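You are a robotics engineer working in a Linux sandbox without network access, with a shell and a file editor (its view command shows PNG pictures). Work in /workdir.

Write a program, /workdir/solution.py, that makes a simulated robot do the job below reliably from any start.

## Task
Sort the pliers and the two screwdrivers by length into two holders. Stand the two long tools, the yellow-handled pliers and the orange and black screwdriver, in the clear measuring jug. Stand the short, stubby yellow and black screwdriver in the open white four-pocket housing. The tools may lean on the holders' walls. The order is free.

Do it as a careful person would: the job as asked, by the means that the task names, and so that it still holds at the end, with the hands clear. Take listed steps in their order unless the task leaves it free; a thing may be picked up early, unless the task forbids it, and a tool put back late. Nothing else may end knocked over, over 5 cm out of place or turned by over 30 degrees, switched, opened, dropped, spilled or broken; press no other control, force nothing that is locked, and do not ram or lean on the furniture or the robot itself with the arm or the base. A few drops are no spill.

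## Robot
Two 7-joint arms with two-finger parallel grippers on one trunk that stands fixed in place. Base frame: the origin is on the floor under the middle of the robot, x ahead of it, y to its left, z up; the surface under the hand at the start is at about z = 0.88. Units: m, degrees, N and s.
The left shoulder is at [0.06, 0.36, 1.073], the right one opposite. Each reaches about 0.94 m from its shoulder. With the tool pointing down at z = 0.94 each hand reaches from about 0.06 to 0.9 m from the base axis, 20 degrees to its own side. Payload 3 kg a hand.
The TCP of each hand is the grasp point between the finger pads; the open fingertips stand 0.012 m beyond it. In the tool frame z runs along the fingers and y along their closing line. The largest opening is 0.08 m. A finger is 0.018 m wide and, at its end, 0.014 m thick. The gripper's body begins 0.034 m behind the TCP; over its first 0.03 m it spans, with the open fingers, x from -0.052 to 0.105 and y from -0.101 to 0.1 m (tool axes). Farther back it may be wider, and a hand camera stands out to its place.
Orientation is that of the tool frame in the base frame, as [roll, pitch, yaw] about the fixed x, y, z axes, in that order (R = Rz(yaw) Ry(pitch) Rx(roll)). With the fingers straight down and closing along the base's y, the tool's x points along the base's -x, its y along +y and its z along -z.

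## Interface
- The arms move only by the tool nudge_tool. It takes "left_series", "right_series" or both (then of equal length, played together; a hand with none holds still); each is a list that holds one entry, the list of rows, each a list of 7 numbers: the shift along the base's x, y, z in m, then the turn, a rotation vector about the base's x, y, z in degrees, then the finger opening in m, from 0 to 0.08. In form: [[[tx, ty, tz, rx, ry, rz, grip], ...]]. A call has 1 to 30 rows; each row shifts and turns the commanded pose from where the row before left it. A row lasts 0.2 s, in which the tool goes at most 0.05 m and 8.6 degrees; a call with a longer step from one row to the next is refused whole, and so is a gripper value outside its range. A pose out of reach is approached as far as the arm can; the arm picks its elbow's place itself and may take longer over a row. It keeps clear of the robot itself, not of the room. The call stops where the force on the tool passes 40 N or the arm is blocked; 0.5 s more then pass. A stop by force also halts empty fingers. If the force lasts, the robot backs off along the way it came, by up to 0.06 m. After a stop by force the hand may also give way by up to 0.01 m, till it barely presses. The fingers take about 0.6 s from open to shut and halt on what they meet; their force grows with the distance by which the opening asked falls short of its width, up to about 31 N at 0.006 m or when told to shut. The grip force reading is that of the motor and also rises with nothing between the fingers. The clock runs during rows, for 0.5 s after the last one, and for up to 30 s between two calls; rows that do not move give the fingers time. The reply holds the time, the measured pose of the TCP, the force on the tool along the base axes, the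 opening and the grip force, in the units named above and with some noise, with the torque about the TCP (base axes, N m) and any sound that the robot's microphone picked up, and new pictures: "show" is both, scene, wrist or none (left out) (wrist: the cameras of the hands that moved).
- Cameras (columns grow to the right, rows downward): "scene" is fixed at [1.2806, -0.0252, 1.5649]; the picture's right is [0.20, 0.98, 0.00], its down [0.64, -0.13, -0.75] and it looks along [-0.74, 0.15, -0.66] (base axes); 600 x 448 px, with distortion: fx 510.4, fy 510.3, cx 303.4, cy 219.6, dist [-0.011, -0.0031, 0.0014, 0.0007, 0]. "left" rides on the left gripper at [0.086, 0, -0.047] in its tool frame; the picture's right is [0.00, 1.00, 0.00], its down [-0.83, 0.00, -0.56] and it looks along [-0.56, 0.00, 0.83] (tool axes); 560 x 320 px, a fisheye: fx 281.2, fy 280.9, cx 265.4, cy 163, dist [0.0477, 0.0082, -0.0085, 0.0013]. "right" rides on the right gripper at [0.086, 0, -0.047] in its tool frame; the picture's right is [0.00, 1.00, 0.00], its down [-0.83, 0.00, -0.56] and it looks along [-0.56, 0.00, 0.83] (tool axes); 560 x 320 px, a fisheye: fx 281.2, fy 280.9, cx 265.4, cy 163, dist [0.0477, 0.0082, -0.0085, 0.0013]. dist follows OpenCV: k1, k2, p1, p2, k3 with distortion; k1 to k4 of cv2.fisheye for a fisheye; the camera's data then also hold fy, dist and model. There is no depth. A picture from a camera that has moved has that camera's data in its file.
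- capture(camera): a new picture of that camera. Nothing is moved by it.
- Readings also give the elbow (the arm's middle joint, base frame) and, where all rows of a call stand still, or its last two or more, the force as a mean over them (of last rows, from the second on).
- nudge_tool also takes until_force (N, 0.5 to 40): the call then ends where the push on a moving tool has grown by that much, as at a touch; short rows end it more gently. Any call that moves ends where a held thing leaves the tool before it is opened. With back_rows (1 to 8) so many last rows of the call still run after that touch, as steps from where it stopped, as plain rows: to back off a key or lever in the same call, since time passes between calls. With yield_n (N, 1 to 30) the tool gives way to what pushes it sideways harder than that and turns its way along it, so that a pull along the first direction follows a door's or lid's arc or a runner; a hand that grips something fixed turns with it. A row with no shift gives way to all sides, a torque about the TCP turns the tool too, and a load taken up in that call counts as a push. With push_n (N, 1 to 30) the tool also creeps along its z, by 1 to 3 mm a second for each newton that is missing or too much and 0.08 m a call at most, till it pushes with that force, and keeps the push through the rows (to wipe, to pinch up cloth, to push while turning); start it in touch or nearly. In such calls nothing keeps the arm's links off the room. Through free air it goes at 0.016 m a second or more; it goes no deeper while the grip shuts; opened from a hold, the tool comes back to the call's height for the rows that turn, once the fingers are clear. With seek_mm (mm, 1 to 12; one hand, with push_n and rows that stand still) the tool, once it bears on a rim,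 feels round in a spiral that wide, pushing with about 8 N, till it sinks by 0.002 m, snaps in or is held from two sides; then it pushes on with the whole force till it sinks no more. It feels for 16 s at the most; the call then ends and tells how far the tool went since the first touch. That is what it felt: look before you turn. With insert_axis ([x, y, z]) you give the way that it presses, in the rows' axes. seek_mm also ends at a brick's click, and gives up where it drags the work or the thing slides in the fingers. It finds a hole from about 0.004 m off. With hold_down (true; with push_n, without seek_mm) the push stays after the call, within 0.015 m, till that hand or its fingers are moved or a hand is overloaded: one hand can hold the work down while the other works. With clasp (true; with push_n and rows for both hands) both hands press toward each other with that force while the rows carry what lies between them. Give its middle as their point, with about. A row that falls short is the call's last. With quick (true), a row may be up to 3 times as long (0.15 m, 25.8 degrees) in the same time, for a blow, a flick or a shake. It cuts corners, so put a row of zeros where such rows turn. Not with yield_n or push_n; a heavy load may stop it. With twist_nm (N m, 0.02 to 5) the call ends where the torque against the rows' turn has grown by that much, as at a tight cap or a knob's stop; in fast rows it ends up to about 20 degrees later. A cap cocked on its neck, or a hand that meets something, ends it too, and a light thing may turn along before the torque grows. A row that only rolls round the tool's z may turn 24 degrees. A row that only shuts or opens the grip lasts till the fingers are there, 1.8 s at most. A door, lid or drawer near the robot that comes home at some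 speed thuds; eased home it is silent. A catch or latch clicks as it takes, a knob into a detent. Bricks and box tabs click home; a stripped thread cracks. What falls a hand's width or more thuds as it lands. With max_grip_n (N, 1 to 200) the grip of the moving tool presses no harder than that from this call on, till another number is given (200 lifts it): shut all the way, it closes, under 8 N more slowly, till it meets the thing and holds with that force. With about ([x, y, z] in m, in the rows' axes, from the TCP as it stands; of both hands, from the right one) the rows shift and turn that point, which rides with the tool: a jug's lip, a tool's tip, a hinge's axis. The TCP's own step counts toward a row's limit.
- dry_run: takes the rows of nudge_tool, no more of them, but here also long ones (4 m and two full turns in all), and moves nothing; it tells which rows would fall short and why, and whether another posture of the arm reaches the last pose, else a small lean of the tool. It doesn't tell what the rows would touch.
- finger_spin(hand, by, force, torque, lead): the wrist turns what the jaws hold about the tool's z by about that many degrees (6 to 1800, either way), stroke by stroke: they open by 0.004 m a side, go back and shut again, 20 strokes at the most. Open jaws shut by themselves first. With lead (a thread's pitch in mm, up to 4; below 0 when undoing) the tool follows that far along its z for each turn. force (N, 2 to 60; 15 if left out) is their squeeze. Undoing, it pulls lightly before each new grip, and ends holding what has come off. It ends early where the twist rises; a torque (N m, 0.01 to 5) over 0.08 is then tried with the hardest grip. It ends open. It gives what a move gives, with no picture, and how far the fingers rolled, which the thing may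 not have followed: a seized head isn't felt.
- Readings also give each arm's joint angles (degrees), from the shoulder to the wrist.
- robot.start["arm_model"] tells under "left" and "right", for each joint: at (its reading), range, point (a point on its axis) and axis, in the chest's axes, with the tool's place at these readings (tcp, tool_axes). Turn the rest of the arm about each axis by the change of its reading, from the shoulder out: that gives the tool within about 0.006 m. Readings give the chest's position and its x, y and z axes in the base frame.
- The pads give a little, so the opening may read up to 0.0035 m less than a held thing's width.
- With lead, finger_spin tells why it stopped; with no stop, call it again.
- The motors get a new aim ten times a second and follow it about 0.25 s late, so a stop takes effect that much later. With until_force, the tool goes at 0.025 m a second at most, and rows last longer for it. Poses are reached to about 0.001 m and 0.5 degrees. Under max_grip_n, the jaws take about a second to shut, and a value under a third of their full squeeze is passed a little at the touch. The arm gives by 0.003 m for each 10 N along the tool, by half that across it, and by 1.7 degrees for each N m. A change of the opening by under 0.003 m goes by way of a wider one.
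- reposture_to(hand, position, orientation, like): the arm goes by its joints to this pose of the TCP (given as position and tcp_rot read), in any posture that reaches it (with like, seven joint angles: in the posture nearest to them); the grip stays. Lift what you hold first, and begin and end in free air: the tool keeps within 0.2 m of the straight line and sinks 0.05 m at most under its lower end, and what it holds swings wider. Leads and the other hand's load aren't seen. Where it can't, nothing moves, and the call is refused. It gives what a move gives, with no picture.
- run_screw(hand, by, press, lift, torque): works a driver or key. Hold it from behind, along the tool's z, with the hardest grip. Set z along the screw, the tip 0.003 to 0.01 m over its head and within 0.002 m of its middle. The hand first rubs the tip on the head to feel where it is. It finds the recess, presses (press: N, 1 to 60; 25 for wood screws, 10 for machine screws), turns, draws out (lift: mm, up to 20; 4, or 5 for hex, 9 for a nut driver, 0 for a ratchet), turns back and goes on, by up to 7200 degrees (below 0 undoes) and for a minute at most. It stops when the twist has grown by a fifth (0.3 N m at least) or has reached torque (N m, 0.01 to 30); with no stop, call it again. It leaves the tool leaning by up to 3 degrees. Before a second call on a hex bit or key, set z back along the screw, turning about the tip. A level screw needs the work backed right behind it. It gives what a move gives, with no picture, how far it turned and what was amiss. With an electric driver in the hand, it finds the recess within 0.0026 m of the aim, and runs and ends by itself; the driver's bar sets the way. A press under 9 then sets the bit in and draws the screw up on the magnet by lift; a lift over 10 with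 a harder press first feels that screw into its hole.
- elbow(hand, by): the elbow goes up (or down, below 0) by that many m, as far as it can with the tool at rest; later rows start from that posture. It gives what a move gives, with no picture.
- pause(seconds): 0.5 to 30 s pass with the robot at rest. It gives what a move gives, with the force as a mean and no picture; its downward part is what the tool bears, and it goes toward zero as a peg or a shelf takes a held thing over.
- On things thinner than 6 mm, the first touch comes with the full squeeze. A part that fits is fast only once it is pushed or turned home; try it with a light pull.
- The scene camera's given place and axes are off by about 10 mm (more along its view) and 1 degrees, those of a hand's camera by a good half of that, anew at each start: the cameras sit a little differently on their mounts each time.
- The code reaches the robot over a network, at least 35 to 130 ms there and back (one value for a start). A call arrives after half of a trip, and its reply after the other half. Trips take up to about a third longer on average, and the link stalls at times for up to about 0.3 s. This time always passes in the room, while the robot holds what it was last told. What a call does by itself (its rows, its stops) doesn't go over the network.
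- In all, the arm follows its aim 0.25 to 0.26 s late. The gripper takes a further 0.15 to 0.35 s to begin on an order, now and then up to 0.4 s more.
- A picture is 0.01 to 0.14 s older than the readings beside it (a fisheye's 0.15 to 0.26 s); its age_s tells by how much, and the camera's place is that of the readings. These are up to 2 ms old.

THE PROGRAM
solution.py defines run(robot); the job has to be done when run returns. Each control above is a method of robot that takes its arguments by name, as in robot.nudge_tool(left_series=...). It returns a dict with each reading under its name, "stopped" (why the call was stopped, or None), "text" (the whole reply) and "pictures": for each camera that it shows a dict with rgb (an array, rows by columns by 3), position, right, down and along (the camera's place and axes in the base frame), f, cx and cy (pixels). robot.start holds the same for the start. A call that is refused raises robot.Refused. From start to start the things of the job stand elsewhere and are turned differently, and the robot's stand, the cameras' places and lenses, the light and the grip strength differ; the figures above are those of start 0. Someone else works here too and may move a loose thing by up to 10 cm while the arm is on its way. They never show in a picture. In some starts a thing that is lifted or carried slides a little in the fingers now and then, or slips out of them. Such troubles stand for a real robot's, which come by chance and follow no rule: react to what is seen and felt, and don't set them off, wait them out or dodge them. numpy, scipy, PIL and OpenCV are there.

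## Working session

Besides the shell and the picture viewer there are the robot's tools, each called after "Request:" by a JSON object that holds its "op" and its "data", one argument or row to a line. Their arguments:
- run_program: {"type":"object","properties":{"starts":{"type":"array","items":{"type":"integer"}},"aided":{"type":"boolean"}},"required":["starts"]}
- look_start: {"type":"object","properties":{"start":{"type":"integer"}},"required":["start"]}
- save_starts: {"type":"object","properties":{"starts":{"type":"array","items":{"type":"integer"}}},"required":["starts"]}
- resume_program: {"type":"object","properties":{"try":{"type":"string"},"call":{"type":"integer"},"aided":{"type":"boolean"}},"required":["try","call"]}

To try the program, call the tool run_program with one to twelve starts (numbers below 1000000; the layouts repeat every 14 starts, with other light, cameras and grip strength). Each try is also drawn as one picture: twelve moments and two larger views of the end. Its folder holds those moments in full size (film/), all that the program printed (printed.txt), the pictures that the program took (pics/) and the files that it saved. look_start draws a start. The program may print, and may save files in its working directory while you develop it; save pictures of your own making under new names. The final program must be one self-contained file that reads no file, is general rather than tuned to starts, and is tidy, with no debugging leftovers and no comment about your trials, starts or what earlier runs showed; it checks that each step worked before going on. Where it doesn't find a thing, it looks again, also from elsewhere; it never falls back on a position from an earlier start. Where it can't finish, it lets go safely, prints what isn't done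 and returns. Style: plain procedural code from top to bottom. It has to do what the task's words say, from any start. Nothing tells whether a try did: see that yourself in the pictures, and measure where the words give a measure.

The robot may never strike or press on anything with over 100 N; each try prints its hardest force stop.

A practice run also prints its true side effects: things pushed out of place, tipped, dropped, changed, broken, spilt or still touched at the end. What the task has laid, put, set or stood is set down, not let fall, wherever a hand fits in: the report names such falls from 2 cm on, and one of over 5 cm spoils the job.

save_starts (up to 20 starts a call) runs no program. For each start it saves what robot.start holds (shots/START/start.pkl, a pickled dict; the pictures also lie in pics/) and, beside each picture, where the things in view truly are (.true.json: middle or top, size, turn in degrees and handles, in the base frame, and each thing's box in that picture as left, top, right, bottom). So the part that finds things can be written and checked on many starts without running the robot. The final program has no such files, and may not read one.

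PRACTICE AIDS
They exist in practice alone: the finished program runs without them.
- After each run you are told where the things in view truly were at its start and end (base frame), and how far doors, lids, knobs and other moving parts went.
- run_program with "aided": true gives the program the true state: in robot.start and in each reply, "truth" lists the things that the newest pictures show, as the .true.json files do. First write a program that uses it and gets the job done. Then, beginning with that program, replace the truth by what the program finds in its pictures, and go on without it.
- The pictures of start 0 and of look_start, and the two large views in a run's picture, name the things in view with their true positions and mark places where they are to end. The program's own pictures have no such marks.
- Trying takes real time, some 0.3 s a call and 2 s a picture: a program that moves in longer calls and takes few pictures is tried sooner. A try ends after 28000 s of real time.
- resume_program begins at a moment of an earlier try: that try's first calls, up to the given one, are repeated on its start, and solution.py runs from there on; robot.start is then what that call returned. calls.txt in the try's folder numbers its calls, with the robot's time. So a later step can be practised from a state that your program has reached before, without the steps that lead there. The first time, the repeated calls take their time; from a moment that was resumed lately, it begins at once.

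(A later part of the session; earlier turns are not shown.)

```bash
cd /workdir && cat src/50_job.py; cat dev/shim.py
```

```text
# ---------------------------------------------------------------- looking

def look(robot, *cameras):
    hands = [(hand_pose(hand), STATE[hand + "_grip_width"]) for hand in SIDES]
    return [make_view(robot.capture(camera=camera)["pictures"][camera], camera, hands) for camera in cameras]


def tour(robot, hands, lap):
    """Pictures of the bench from the scene camera and these hands; each lap takes them from other places."""
    views = []
    for hand in hands:
        park(robot, hand)
    for hand in hands:
        side = SIDES[hand]
        for x, y, z, swing, pitch in VIEWPOINTS:
            x, y, swing = x - (0, 0.08, 0)[lap], y + (0, 0, 0.1)[lap], swing + (0, 30, -25)[lap]
            move(robot, hand, [(np.array([x, side * y, z]), attitude(180 + side * swing, 0, pitch))])
            views += look(robot, hand)
        park(robot, hand)
    return views + look(robot, "scene")


def locate_tool(views, name):
    """Score and pose of a tool wherever it is: flat on the bench, in a holder, or on top of something."""
    fits = [find_lying_tool(views, name)]
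    if fits[0][0] < 0.8:
        fits += [find_standing_tool(views, name, holder) for holder in RIMS if holder in WORLD]
    if max(fit[0] for fit in fits) < 0.7:
        fits += [find_lying_tool(views, name, height) for height in (0.02, 0.045, 0.07)]
    score, (butt, frame, spread) = max(fits, key=lambda fit: fit[0])
    across = unit(np.cross(Z, frame[:, 0]))
    if TOOLS[name]["hinge"]:
        across = frame[:, 1] * np.sign(frame[:, 1] @ across + 1e-9)
    return score, (butt, np.column_stack([frame[:, 0], across, np.cross(frame[:, 0], across)]), spread)


def map_clutter(views):
    """Spheres that cover the tops of all other things on the bench."""
    points = find_clutter(views)
    known = [holder_spheres(name) if name in RIMS else tool_spheres(name, WORLD[name]) for name in (*RIMS, *TOOLS) if name in WORLD]
    for spheres in known:
        points = points[(cdist(points[:, :2], spheres[:, :2]) - spheres[:, 3]).min(axis=1) > 0.02]
    grid = level_grid(BENCH, 0, 0.008)
    cells = np.minimum(np.rint((points[:, :2] - grid[0, 0, :2]) / 0.008).astype(int), np.subtract(grid.shape[:2], 1))
    np.maximum.at(grid[..., 2], tuple(cells.T), points[:, 2])
    grid[..., 2] = ndimage.grey_closing(grid[..., 2], size=(10, 10))
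    tops = grid[grid[..., 2] > 0]
    return np.column_stack([tops, np.full(len(tops), 0.002)])


def survey(robot):
    """Find the holders and the tools anew with the hands that are free, looking from elsewhere for what is missing."""
    hands = [hand for hand in SIDES if hand not in HELD]
    missing = [*RIMS, *(name for name in TOOLS if name not in [load[0] for load in HELD.values()])]
    views = []
    for lap in range(3):
        views += tour(robot, hands, lap)
        if "bench" not in WORLD:
            calibrate(views)
        for name in list(missing):
            score, found = find_holder(views, name) if name in RIMS else locate_tool(views, name)
            trace("survey", name, score, found)
            if score > (0.2 if name in RIMS else 0.55):
                WORLD[name] = found
                missing.remove(name)
        if not missing or (HELD and not set(missing) & set(RIMS)):
            break
    if not HELD:
        for name in missing:
            WORLD.pop(name, None)
        WORLD["clutter"] = map_clutter(views)
    if "bench" not in WORLD and len(missing) < len(RIMS) + len(TOOLS):
        extent = np.vstack([holder_spheres(name) if name in RIMS else tool_spheres(name, WORLD[name])
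                            for name in (*RIMS, *TOOLS) if name in WORLD])[:, :2]
        WORLD["bench"] = extent.min(axis=0), extent.max(axis=0)
    return missing


def confirm_tool(robot, name, hand, tolerance):
    """Look with a hand's camera whether a tool still is where it was; gives its pose as seen now, or None."""
    pose = WORLD[name]
    raised_up = pose[0][2] > TABLE + TOOLS[name]["lying"] + 0.001
    score, found = fit_tool(look(robot, hand), name, pose, pose[0] + TOOLS[name]["middle_grip"] * pose[1][:, 0], pose[1],
                            (0.004, 0.004, 0.002 * raised_up), (0, 2 * raised_up, 3), 0.5)
    distance, angle = apart(found, pose)
    trace("confirm", name, score, found, distance, angle)
    if score > 0.6 and distance < tolerance and angle < 15:
        return found
    print(f"The {name} is no longer where it was.")
    return None


def confirm_holder(views, holder):
    score, found = fit_holder(views, holder, WORLD[holder], 0.003)
    distance = np.linalg.norm(found[:2] - WORLD[holder][:2])
    trace("holder", holder, score, found, distance)
    return score > 0.13 and distance < 0.008


def measure_held(views, hand):
    """Take note if a tool has slid or pivoted in the fingers; tells whether it was seen."""
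    name, held = HELD[hand]
    pose = hand_pose(hand)
    expected = compose(pose, held)
    unmoved = fit_tool(views, name, expected, *pose, (0, 0, 0), (0, 0, 0), rounds=1)[0]
    score, found = max((fit_tool(views, name, expected, *pose, (shift, 0, shift), (0, angle, 0))
                        for shift, angle in ((0.002, 3), (0.008, 25))), key=lambda fit: fit[0])
    trace("held", name, score, found, expected, unmoved)
    if score > max(0.55, 1.2 * unmoved):
        print(f"The {name} has shifted in the fingers.")
        HELD[hand] = name, compose(inverse(pose), found)
    return score > 0.55


def watch(robot, hand, target):
    """Aim a free hand's camera at a point from its own side, if it can be along the other hand's closing line."""
    sideways = np.clip(SIDES[hand] * bearing(hand_pose(other_hand(hand))[1][:, 1]) % 180, 60, 135)
    for distance, side in product((0.3, 0.38, 0.48), (sideways, 95, 120)):
        eye = target + distance * compass(SIDES[hand] * side) + max(0.17, OVERHEAD + 0.03 - target[2]) * Z
        axes = attitude(SIDES[hand] * side, 0, 34 - np.degrees(np.arctan2(distance, eye[2] - target[2])))
        pose = eye - axes @ (0.086, 0, -0.047), axes
        path = np.isfinite(reach_cost(hand, pose)) and find_route(robot, hand, pose)
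        if path and move(robot, hand, path):
            return


# ---------------------------------------------------------------- the job

def pick_up(robot, name, hand, grip, tipping):
    """Take hold of a tool, looking again from above it and before the fingers shut."""
    ORDERED[hand] = grasp_opening(name, grip)
    path = grasp_route(robot, name, WORLD[name], hand, grip, tipping)
    seen = path and move(robot, hand, path) and confirm_tool(robot, name, hand, 0.015)
    if not seen:
        return False
    WORLD[name] = seen
    if not (move_gently(robot, hand, grasp_pose(name, seen, grip), 5) and confirm_tool(robot, name, hand, 0.008)):
        return False
    set_fingers(robot, hand, 0)
    trace("shut", name, STATE[hand + "_grip_width"], STATE[hand + "_finger_force"])
    if not 0.6 < STATE[hand + "_grip_width"] / TOOLS[name]["width"] < 1.2:
        print(f"The fingers did not shut on the {name}.")
        set_fingers(robot, hand, grasp_opening(name, grip))
        return False
    pose = hand_pose(hand)
    HELD[hand] = name, seated(name, WORLD[name], pose)
    return move(robot, hand, tipping_path(name, WORLD[name], pose) if tipping else [shifted(pose, 0.03 * Z)], 0.02)


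def put_down(robot, hand, grip, spot):
    """Lay the tool in a hand flat on the bench at a spot; the hand opens only once it is down."""
    name = HELD[hand][0]
    pose = grasp_pose(name, spot, grip)
    path = carrying_route(robot, hand, raised(pose, TABLE + 0.02, HELD[hand]), [pose], HELD[hand])
    if not (path and move(robot, hand, path, 0.03)):
        return False
    move_gently(robot, hand, pose, 6)
    if hand not in HELD or hand_pose(hand)[0][2] > pose[0][2] + 0.012:
        return False
    del HELD[hand]
    set_fingers(robot, hand, grasp_opening(name, grip))
    WORLD[name] = spot
    seen = move(robot, hand, [shifted(hand_pose(hand), 0.1 * Z)], 0.02) and confirm_tool(robot, name, hand, 0.02)
    WORLD[name] = seen or spot
    return bool(seen)


def lower_into_holder(robot, name, hand, stance):
    """From over its holder, lower a tool along its length till it is felt to stand; tells whether it does."""
    holder, axis = TOOLS[name]["holder"], stance[1][:, 0]
    entry, down, leaning = insertion(name, stance, HELD[hand][1])
    touched = not (move_gently(robot, hand, entry, 3) and move_gently(robot, hand, shifted(down, -0.008 * axis), 3))
    trace("lowered", name, hand_pose(hand)[0] - down[0], touched)
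    if hand not in HELD or apart(hand_pose(hand), down)[0] > 0.014:
        return False
    if not confirm_holder(look(robot, other_hand(hand), hand, "scene"), holder):
        return False
    if not touched:
        move(robot, hand, [shifted(down, 0.012 * axis)], 0.002, until_force=2.5)
    trace("touch", name, hand_pose(hand)[0] - down[0])
    if hand not in HELD or not STATE["stopped"]:
        return False
    if holder == "housing":
        move(robot, hand, [shifted(hand_pose(hand), 0.002 * Z)])
        move(robot, hand, [shifted(hand_pose(hand), leaning[0] - down[0])], 0.002, until_force=2)
        trace("eased", name, hand_pose(hand)[0] - leaning[0])
    return hand in HELD


def stand_up(robot, name, hand):
    """Stand the tool in a hand in its holder while the other hand watches; tells whether it is seen standing."""
    holder, observer = TOOLS[name]["holder"], other_hand(hand)
    for _ in range(5):
        if hand not in HELD:
            return False
        held = HELD[hand][1]
        choice = choose_placement(robot, name, hand, held, placements(name, hand, held))
        if not choice:
            return False
        stance, path = choice
        trace("stance", name, hand, stance, hand_angles(hand, path[-1]), len(path))
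        if not move(robot, hand, path, 0.03):
            continue
        watch(robot, observer, np.append(WORLD[holder][:2], (FLOOR + path[-1][0][2]) / 2))
        views = look(robot, observer, hand, "scene")
        if not (still_holding(hand) and measure_held(views, hand)) or apart(HELD[hand][1], held)[1] > 8:
            park(robot, observer)
            continue
        if confirm_holder(views, holder) and lower_into_holder(robot, name, hand, stance):
            del HELD[hand]
            set_fingers(robot, hand, STATE[hand + "_grip_width"] + RELEASE)
            move(robot, hand, [shifted(hand_pose(hand), -0.06 * stance[1][:, 0])], 0.01)
            move(robot, hand, [raised(hand_pose(hand), OVERHEAD)])
            score, WORLD[name] = find_standing_tool(look(robot, observer, hand, "scene"), name, holder)
            trace("standing", name, score, WORLD[name], is_standing(name))
            return score > 0.55 and is_standing(name)
        if hand in HELD:
            print(f"The {name} did not go into the {holder} as expected.")
            move(robot, hand, [insertion(name, stance, HELD[hand][1])[0]], 0.01)
            park(robot, observer)
            move_aside(robot, hand)
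            survey(robot)
    return False


def move_aside(robot, hand):
    """Carry a tool out of the cameras' way, on the hand's own side and still over the bench."""
    if hand in HELD:
        pose = hand_pose(hand)
        place = np.array([max(0.62, WORLD["bench"][0][0] + 0.15), 0.42 * SIDES[hand], TABLE])
        goal = raised((place, attitude(180, 0, hand_angles(hand, pose)[2])), OVERHEAD, HELD[hand])
        move(robot, hand, carrying_route(robot, hand, goal, [], HELD[hand]) or [raised(pose, OVERHEAD, HELD[hand])], 0.03)


def lay_aside(robot, hand, grip):
    """Lay a tool that is still held on the nearest free spot."""
    name = HELD[hand][0]
    spheres = obstacles(name)
    spots = [(grasp_cost(name, spot, hand, grip, spheres, False) + apart(spot, hand_pose(hand))[0], spot) for spot in free_spots(name, 600)]
    for cost, spot in sorted(spots, key=lambda entry: entry[0])[:12]:
        if hand in HELD and np.isfinite(cost):
            put_down(robot, hand, grip, spot)


def advance(robot, name):
    """Stand a tool in its holder, or else move it to where that can be done; tells whether all went as planned."""
    ways = standing_ways(name)
    way, spot = choose_way(robot, name, WORLD[name], ways, 7), None
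    if not way:
        relay = ways and choose_relay(robot, name, ways)
        way, spot = (relay[:2], relay[2]) if relay else (choose_way(robot, name, WORLD[name], ways, np.inf), None)
    trace("way", name, way, spot, [(round(float(w[0]), 1), w[1], w[2][3]) for w in ways])
    if not way:
        print(f"No hand can take the {name} where it is.")
        return False
    hand, grip = way
    done = pick_up(robot, name, hand, grip, not spot) and (put_down(robot, hand, grip, spot) if spot else stand_up(robot, name, hand))
    if hand in HELD:
        park(robot, other_hand(hand))
        lay_aside(robot, hand, grip)
    return done


def run(robot):
    STATE.update(robot.start)
    survey(robot)
    tries, checked = dict.fromkeys(TOOLS, 7), True
    while not HELD:
        waiting = [name for name in TOOLS if tries[name] and name in WORLD and TOOLS[name]["holder"] in WORLD and not is_standing(name)]
        if not waiting and checked:
            break
        done = False
        if waiting:
            tries[waiting[0]] -= 1
            done = advance(robot, waiting[0])
        for hand in sorted(SIDES, key=lambda hand: hand_pose(hand)[0][2]):
            if hand not in HELD:
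                park(robot, hand)
        if not done:
            survey(robot)
        checked = not done
    for name, tool in TOOLS.items():
        print(f"The {name} stands in the {tool['holder']}." if is_standing(name) else f"Not done: the {name} is not standing in the {tool['holder']}.")


# ---- development logger (not part of the final program)
import pickle as _pk, time as _tm, traceback as _tb
_LOG, _TXT, _TRUTH = [], [], {}
_NAMES = {"cross screwdriver": "long screwdriver"}
np.set_printoptions(precision=4, suppress=True, linewidth=200)
def _fmt(v):
    if isinstance(v, tuple) and len(v) in (2, 3) and getattr(v[1], "shape", None) == (3, 3):
        return f"[{v[0][0]:.4f} {v[0][1]:.4f} {v[0][2]:.4f} yaw {bearing(v[1][:, 0]):.1f} inc {np.degrees(np.arcsin(-v[1][2, 0])):.1f}" + (f" sp {v[2]:.1f}]" if len(v) > 2 and v[2] else "]")
    if isinstance(v, (float, np.floating)): return f"{v:.4g}"
    if isinstance(v, (tuple, list)): return "(" + " ".join(_fmt(x) for x in v) + ")"
    return str(v)
def trace(*a):
    line = f"{STATE.get('time_s', 0):6.1f} c{_N[0]} p{len(_LOG)} " + " ".join(_fmt(v) for v in a)
    t = _TRUTH.get(a[1]) if len(a) > 1 and isinstance(a[1], str) else None
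    if t and a[0] in ("survey", "confirm", "held", "standing", "holder"):
        if "top" in t: line += f"  T{t['top'][:2]} {t['yaw']}"
        elif len(a) > 3 and isinstance(a[3], tuple):
            mid = a[3][0] + a[3][1][:, 0] * TOOLS[a[1]]["length"] / 2
            line += f"  dT{np.round((mid - t['centre']) * 1000).astype(int)}"
    _TXT.append(line)
_N = [0]
_print = print
def print(*a):
    trace("PRINT", " ".join(map(str, a))); _print(*a)
class _Spy:
    def __init__(s, r): s.r, s.start, s.Refused = r, r.start, r.Refused
    def __getattr__(s, k):
        def call(**kw):
            _N[0] += 1
            try: reply = getattr(s.r, k)(**kw)
            except s.r.Refused as e:
                trace("REFUSED", k, str(e)[:200]); raise
            for t in reply.get("truth") or []: _TRUTH[_NAMES.get(t["name"], t["name"])] = t
            if k == "capture":
                _LOG.append(dict(cam=kw["camera"], pic=reply["pictures"][kw["camera"]], truth=reply.get("truth"), tag="", world=dict(WORLD), held=dict(HELD),
                                 state={a: b for a, b in STATE.items() if a not in ("pictures", "text", "truth", "arm_model")}))
            elif k == "dry_run":
                if "every row" not in reply["text"]: trace("dry", reply["text"][:150])
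            else:
                extra = [l[:100] for l in reply["text"].split("\n") if l and not l.startswith(("left", "right", "chest", "time"))]
                if extra or k != "nudge_tool": trace("reply", k, *extra)
            return reply
        return call
_run, _move = run, move
def move(robot, hand, path, *a, **kw):
    ok = _move(robot, hand, path, *a, **kw)
    if not ok and not STATE["stopped"]: trace("SHORT", hand, apart(hand_pose(hand), path[-1]), STATE[hand + "_joint angles"])
    return ok
def run(robot):
    t0 = _tm.time()
    try: _run(_Spy(robot))
    except Exception:
        _TXT.append(_tb.format_exc()); _print(_tb.format_exc()[-600:])
    trace("end", _tm.time() - t0)
    open("trace.txt", "w").write("\n".join(_TXT) + "\n")
    _pk.dump(_LOG, open("log.pkl", "wb")); _pk.dump(MOUNT, open("mount.pkl", "wb"))
```

Request:
{"op": "run_program", "data": {
  "starts": [42,43,44,45],
  "aided": true
}}

```text
start 42: the program ran to its end; ended at 346 s after 268 calls; force stops 0; side effects: pliers is still touched; pliers/arm is still touched; picture: runs/012_start42/film.png
truly, at the start (base frame, m): pliers middle [0.649, -0.206, 0.888], turned -163.0 degrees; jug top [0.705, 0.215, 0.884], turned -63.0 degrees; cross screwdriver middle [0.639, 0.454, 0.895], turned 136.0 degrees; stubby screwdriver middle [0.529, 0.132, 0.896], turned -35.0 degrees; housing top [0.789, 0.041, 0.884], turned 178.0 degrees; measuring jug middle [0.712, 0.202, 0.952], turned -63.0 degrees; knurled terminal nut middle [0.804, 0.35, 0.946], turned -87.0 degrees; battery module middle [0.8, 0.42, 0.913], turned -87.0 degrees; knurled terminal nut middle [0.865, -0.14, 0.946], turned -94.0 degrees; knurled terminal nut middle [0.796, 0.49, 0.946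], turned -87.0 degrees; knurled terminal nut middle [0.855, -0.28, 0.946], turned -94.0 degrees; module housing middle [0.789, 0.041, 0.905], turned 178.0 degrees; battery module middle [0.86, -0.21, 0.913], turned -94.0 degrees
truly, at the end (base frame, m): pliers middle [0.617, -0.126, 0.959], turned -8.0 degrees; jug top [0.705, 0.215, 0.884], turned -63.0 degrees; cross screwdriver middle [0.639, 0.454, 0.895], turned 136.0 degrees; stubby screwdriver middle [0.706, 0.063, 0.931], turned -36.0 degrees; housing top [0.788, 0.043, 0.884], turned 177.0 degrees; knurled terminal nut middle [0.865, -0.14, 0.946], turned -94.0 degrees; module housing middle [0.788, 0.043, 0.905], turned 177.0 degrees; battery module middle [0.86, -0.21, 0.913], turned -94.0 degrees; knurled terminal nut middle [0.855, -0.28, 0.946], turned -94.0 degrees; measuring jug middle [0.712, 0.202, 0.952], turned -63.0 degrees; sponge middle [0.8, -0.425, 0.896]
truly, parts that move: emergency stop button slides from 0 (shut) to 8 (open) mm: 0 at the start, 0 to 0 on the way, 0 at the end; reset button slides from 0 (shut) to 3 (open) mm: -0 at the start, -0 to -0 on the way, -0 at the end; test button slides from 0 (shut) to 3 (open) mm: -0 at the start, -0 to -0 on the way, -0 at the end; probe switch turns from 0 (shut) to 90 (open) degrees: 0 at the start, 0 to 0 on the way, 0 at the end; test range dial turns from 0 (shut) to 90 (open) degrees: 0 at the start, 0 to 0 on the way, 0 at the end; tester power switch turns from 0 (shut) to 90 (open) degrees: 90 at the start, 90 to 90 on the way, 90 at the end; air pressure knob turns from 0 (shut) to 270 (open) degrees: 225 at the start, 225 to 225 on the way, 225 at the end; sprung test pins slides from 0 (shut) to 8 (open) mm: -0 at the start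, -0 to -0 on the way, -0 at the end
The stubby screwdriver has shifted in the fingers.
The pliers slipped out of the right hand.
The pliers slipped out of the right hand.
Not done: the stubby screwdriver is not standing in the housing.
Not done: the pliers is not standing in the jug.
Not done: the long screwdriver is not standing in the jug.

start 43: the program ran to its end; ended at 331 s after 219 calls; force stops 0; side effects: none; picture: runs/012_start43/film.png
truly, at the start (base frame, m): pliers middle [0.565, -0.123, 0.888], turned -110.0 degrees; jug top [0.77, 0.1, 0.884], turned 90.0 degrees; cross screwdriver middle [0.575, 0.291, 0.895], turned -3.0 degrees; stubby screwdriver middle [0.556, 0.12, 0.896], turned -29.0 degrees; housing top [0.742, -0.088, 0.884], turned 127.0 degrees; knurled terminal nut middle [0.796, 0.39, 0.946], turned -87.0 degrees; module housing middle [0.742, -0.088, 0.905], turned 127.0 degrees; knurled terminal nut middle [0.804, 0.25, 0.946], turned -87.0 degrees; battery module middle [0.8, 0.32, 0.913], turned -87.0 degrees; knurled terminal nut middle [0.865, -0.24, 0.946], turned -94.0 degrees; measuring jug middle [0.77, 0.115, 0.952], turned 90.0 degrees; battery module middle [0.86, -0.31, 0.913], turned -94.0 degrees; knurled terminal nut middle [0.855, -0.38, 0.946], turned -94.0 degrees
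truly, at the end (base frame, m): pliers middle [0.792, 0.1, 0.967], turned 165.0 degrees; jug top [0.769, 0.1, 0.884], turned 90.0 degrees; cross screwdriver middle [0.759, 0.109, 0.973], turned 28.0 degrees; stubby screwdriver middle [0.801, -0.144, 0.927], turned -165.0 degrees; housing top [0.743, -0.088, 0.884], turned 127.0 degrees; knurled terminal nut middle [0.796, 0.39, 0.946], turned -87.0 degrees
truly, parts that move: emergency stop button slides from 0 (shut) to 8 (open) mm: 0 at the start, 0 to 0 on the way, 0 at the end; test button slides from 0 (shut) to 3 (open) mm: -0 at the start, -0 to -0 on the way, -0 at the end; reset button slides from 0 (shut) to 3 (open) mm: -0 at the start, -0 to -0 on the way, -0 at the end; probe switch turns from 0 (shut) to 90 (open) degrees: 0 at the start, 0 to 0 on the way, 0 at the end; test range dial turns from 0 (shut) to 90 (open) degrees: 0 at the start, 0 to 0 on the way, 0 at the end; tester power switch turns from 0 (shut) to 90 (open) degrees: 90 at the start, 90 to 90 on the way, 90 at the end; right clamp handle turns from 0 (shut) to 60 (open) degrees: -0 at the start, -0 to -0 on the way, -0 at the end; right clamp arm turns from 0 (shut) to 85 (open) degrees: 0 at the start, 0 to 0 on the way, 0 at the end
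The stubby screwdriver has shifted in the fingers.
The long screwdriver has shifted in the fingers.
The stubby screwdriver stands in the housing.
The pliers stands in the jug.
The long screwdriver stands in the jug.

start 44: the program ran to its end; ended at 379 s after 266 calls; force stops 0; side effects: none; picture: runs/012_start44/film.png
truly, at the start (base frame, m): pliers middle [0.688, -0.217, 0.888], turned -114.0 degrees; jug top [0.82, 0.1, 0.884], turned 90.0 degrees; cross screwdriver middle [0.61, 0.308, 0.895], turned 104.0 degrees; stubby screwdriver middle [0.663, 0.149, 0.896], turned -17.0 degrees; housing top [0.915, -0.06, 0.884], turned -167.0 degrees; knurled terminal nut middle [0.915, -0.24, 0.946], turned -94.0 degrees; knurled terminal nut middle [0.846, 0.39, 0.946], turned -87.0 degrees; knurled terminal nut middle [0.854, 0.25, 0.946], turned -87.0 degrees; knurled terminal nut middle [0.905, -0.38, 0.946], turned -94.0 degrees; battery module middle [0.85, 0.32, 0.913], turned -87.0 degrees; battery module middle [0.91, -0.31, 0.913], turned -94.0 degrees; measuring jug middle [0.82, 0.115, 0.952], turned 90.0 degrees; module housing middle [0.915, -0.06, 0.905], turned -167.0 degrees; sponge middle [0.85, -0.525, 0.896]
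truly, at the end (base frame, m): pliers middle [0.802, 0.084, 0.965], turned 20.0 degrees; jug top [0.819, 0.097, 0.884], turned 90.0 degrees; cross screwdriver middle [0.792, 0.115, 0.982], turned -5.0 degrees; stubby screwdriver middle [0.833, -0.105, 0.931], turned 36.0 degrees; housing top [0.91, -0.063, 0.884], turned -166.0 degrees
truly, parts that move: test button slides from 0 (shut) to 3 (open) mm: -0 at the start, -0 to -0 on the way, -0 at the end; reset button slides from 0 (shut) to 3 (open) mm: -0 at the start, -0 to -0 on the way, -0 at the end; emergency stop button slides from 0 (shut) to 8 (open) mm: 0 at the start, 0 to 0 on the way, 0 at the end; probe switch turns from 0 (shut) to 90 (open) degrees: 0 at the start, 0 to 0 on the way, 0 at the end; test range dial turns from 0 (shut) to 90 (open) degrees: 0 at the start, 0 to 0 on the way, 0 at the end; tester power switch turns from 0 (shut) to 90 (open) degrees: 90 at the start, 90 to 90 on the way, 90 at the end; right clamp arm turns from 0 (shut) to 85 (open) degrees: 0 at the start, 0 to 0 on the way, 0 at the end
The stubby screwdriver has shifted in the fingers.
The stubby screwdriver has shifted in the fingers.
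The stubby screwdriver stands in the housing.
The pliers stands in the jug.
The long screwdriver stands in the jug.

start 45: the program ran to its end; ended at 658 s after 1667 calls; force stops 0; side effects: none; picture: runs/012_start45/film.png
truly, at the start (base frame, m): pliers middle [0.666, -0.25, 0.888], turned 145.0 degrees; jug top [0.936, 0.188, 0.884], turned 154.0 degrees; cross screwdriver middle [0.674, 0.38, 0.895], turned -10.0 degrees; stubby screwdriver middle [0.644, 0.157, 0.896], turned 19.0 degrees; housing top [0.829, 0.032, 0.884], turned 177.0 degrees; knurled terminal nut middle [0.915, -0.14, 0.946], turned -94.0 degrees; knurled terminal nut middle [0.905, -0.279, 0.946], turned -94.0 degrees; battery module middle [0.91, -0.21, 0.913], turned -94.0 degrees; module housing middle [0.829, 0.032, 0.905], turned 177.0 degrees; knurled terminal nut middle [0.854, 0.35, 0.946], turned -87.0 degrees; sponge middle [0.85, -0.425, 0.896]; battery module middle [0.85, 0.42, 0.913], turned -87.0 degrees; knurled terminal nut middle [0.846, 0.49, 0.946], turned -87.0 degrees
truly, at the end (base frame, m): pliers middle [0.617, -0.295, 0.888], turned 171.0 degrees; jug top [0.936, 0.188, 0.884], turned 154.0 degrees; cross screwdriver middle [0.903, 0.193, 0.981], turned 5.0 degrees; stubby screwdriver middle [0.749, 0.02, 0.928], turned 56.0 degrees; housing top [0.828, 0.031, 0.884], turned 178.0 degrees
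truly, parts that move: emergency stop button slides from 0 (shut) to 8 (open) mm: 0 at the start, 0 to 0 on the way, 0 at the end; reset button slides from 0 (shut) to 3 (open) mm: -0 at the start, -0 to -0 on the way, -0 at the end; test button slides from 0 (shut) to 3 (open) mm: -0 at the start, -0 to -0 on the way, -0 at the end; probe switch turns from 0 (shut) to 90 (open) degrees: 0 at the start, 0 to 0 on the way, 0 at the end; test range dial turns from 0 (shut) to 90 (open) degrees: 0 at the start, 0 to 0 on the way, 0 at the end; sprung test pins slides from 0 (shut) to 8 (open) mm: -0 at the start, -0 to -0 on the way, -0 at the end; right clamp arm turns from 0 (shut) to 85 (open) degrees: 0 at the start, 0 to 0 on the way, 0 at the end; tester power switch turns from 0 (shut) to 90 (open) degrees: 90 at the start, 90 to 90 on the way, 90 at the end
The stubby screwdriver has shifted in the fingers.
No hand can take the pliers where it is.
No hand can take the pliers where it is.
The pliers is no longer where it was.
No hand can take the pliers where it is.
No hand can take the pliers where it is.
The pliers is no longer where it was.
The long screwdriver has shifted in the fingers.
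The stubby screwdriver stands in the housing.
Not done: the pliers is not standing in the jug.
The long screwdriver stands in the jug.
```

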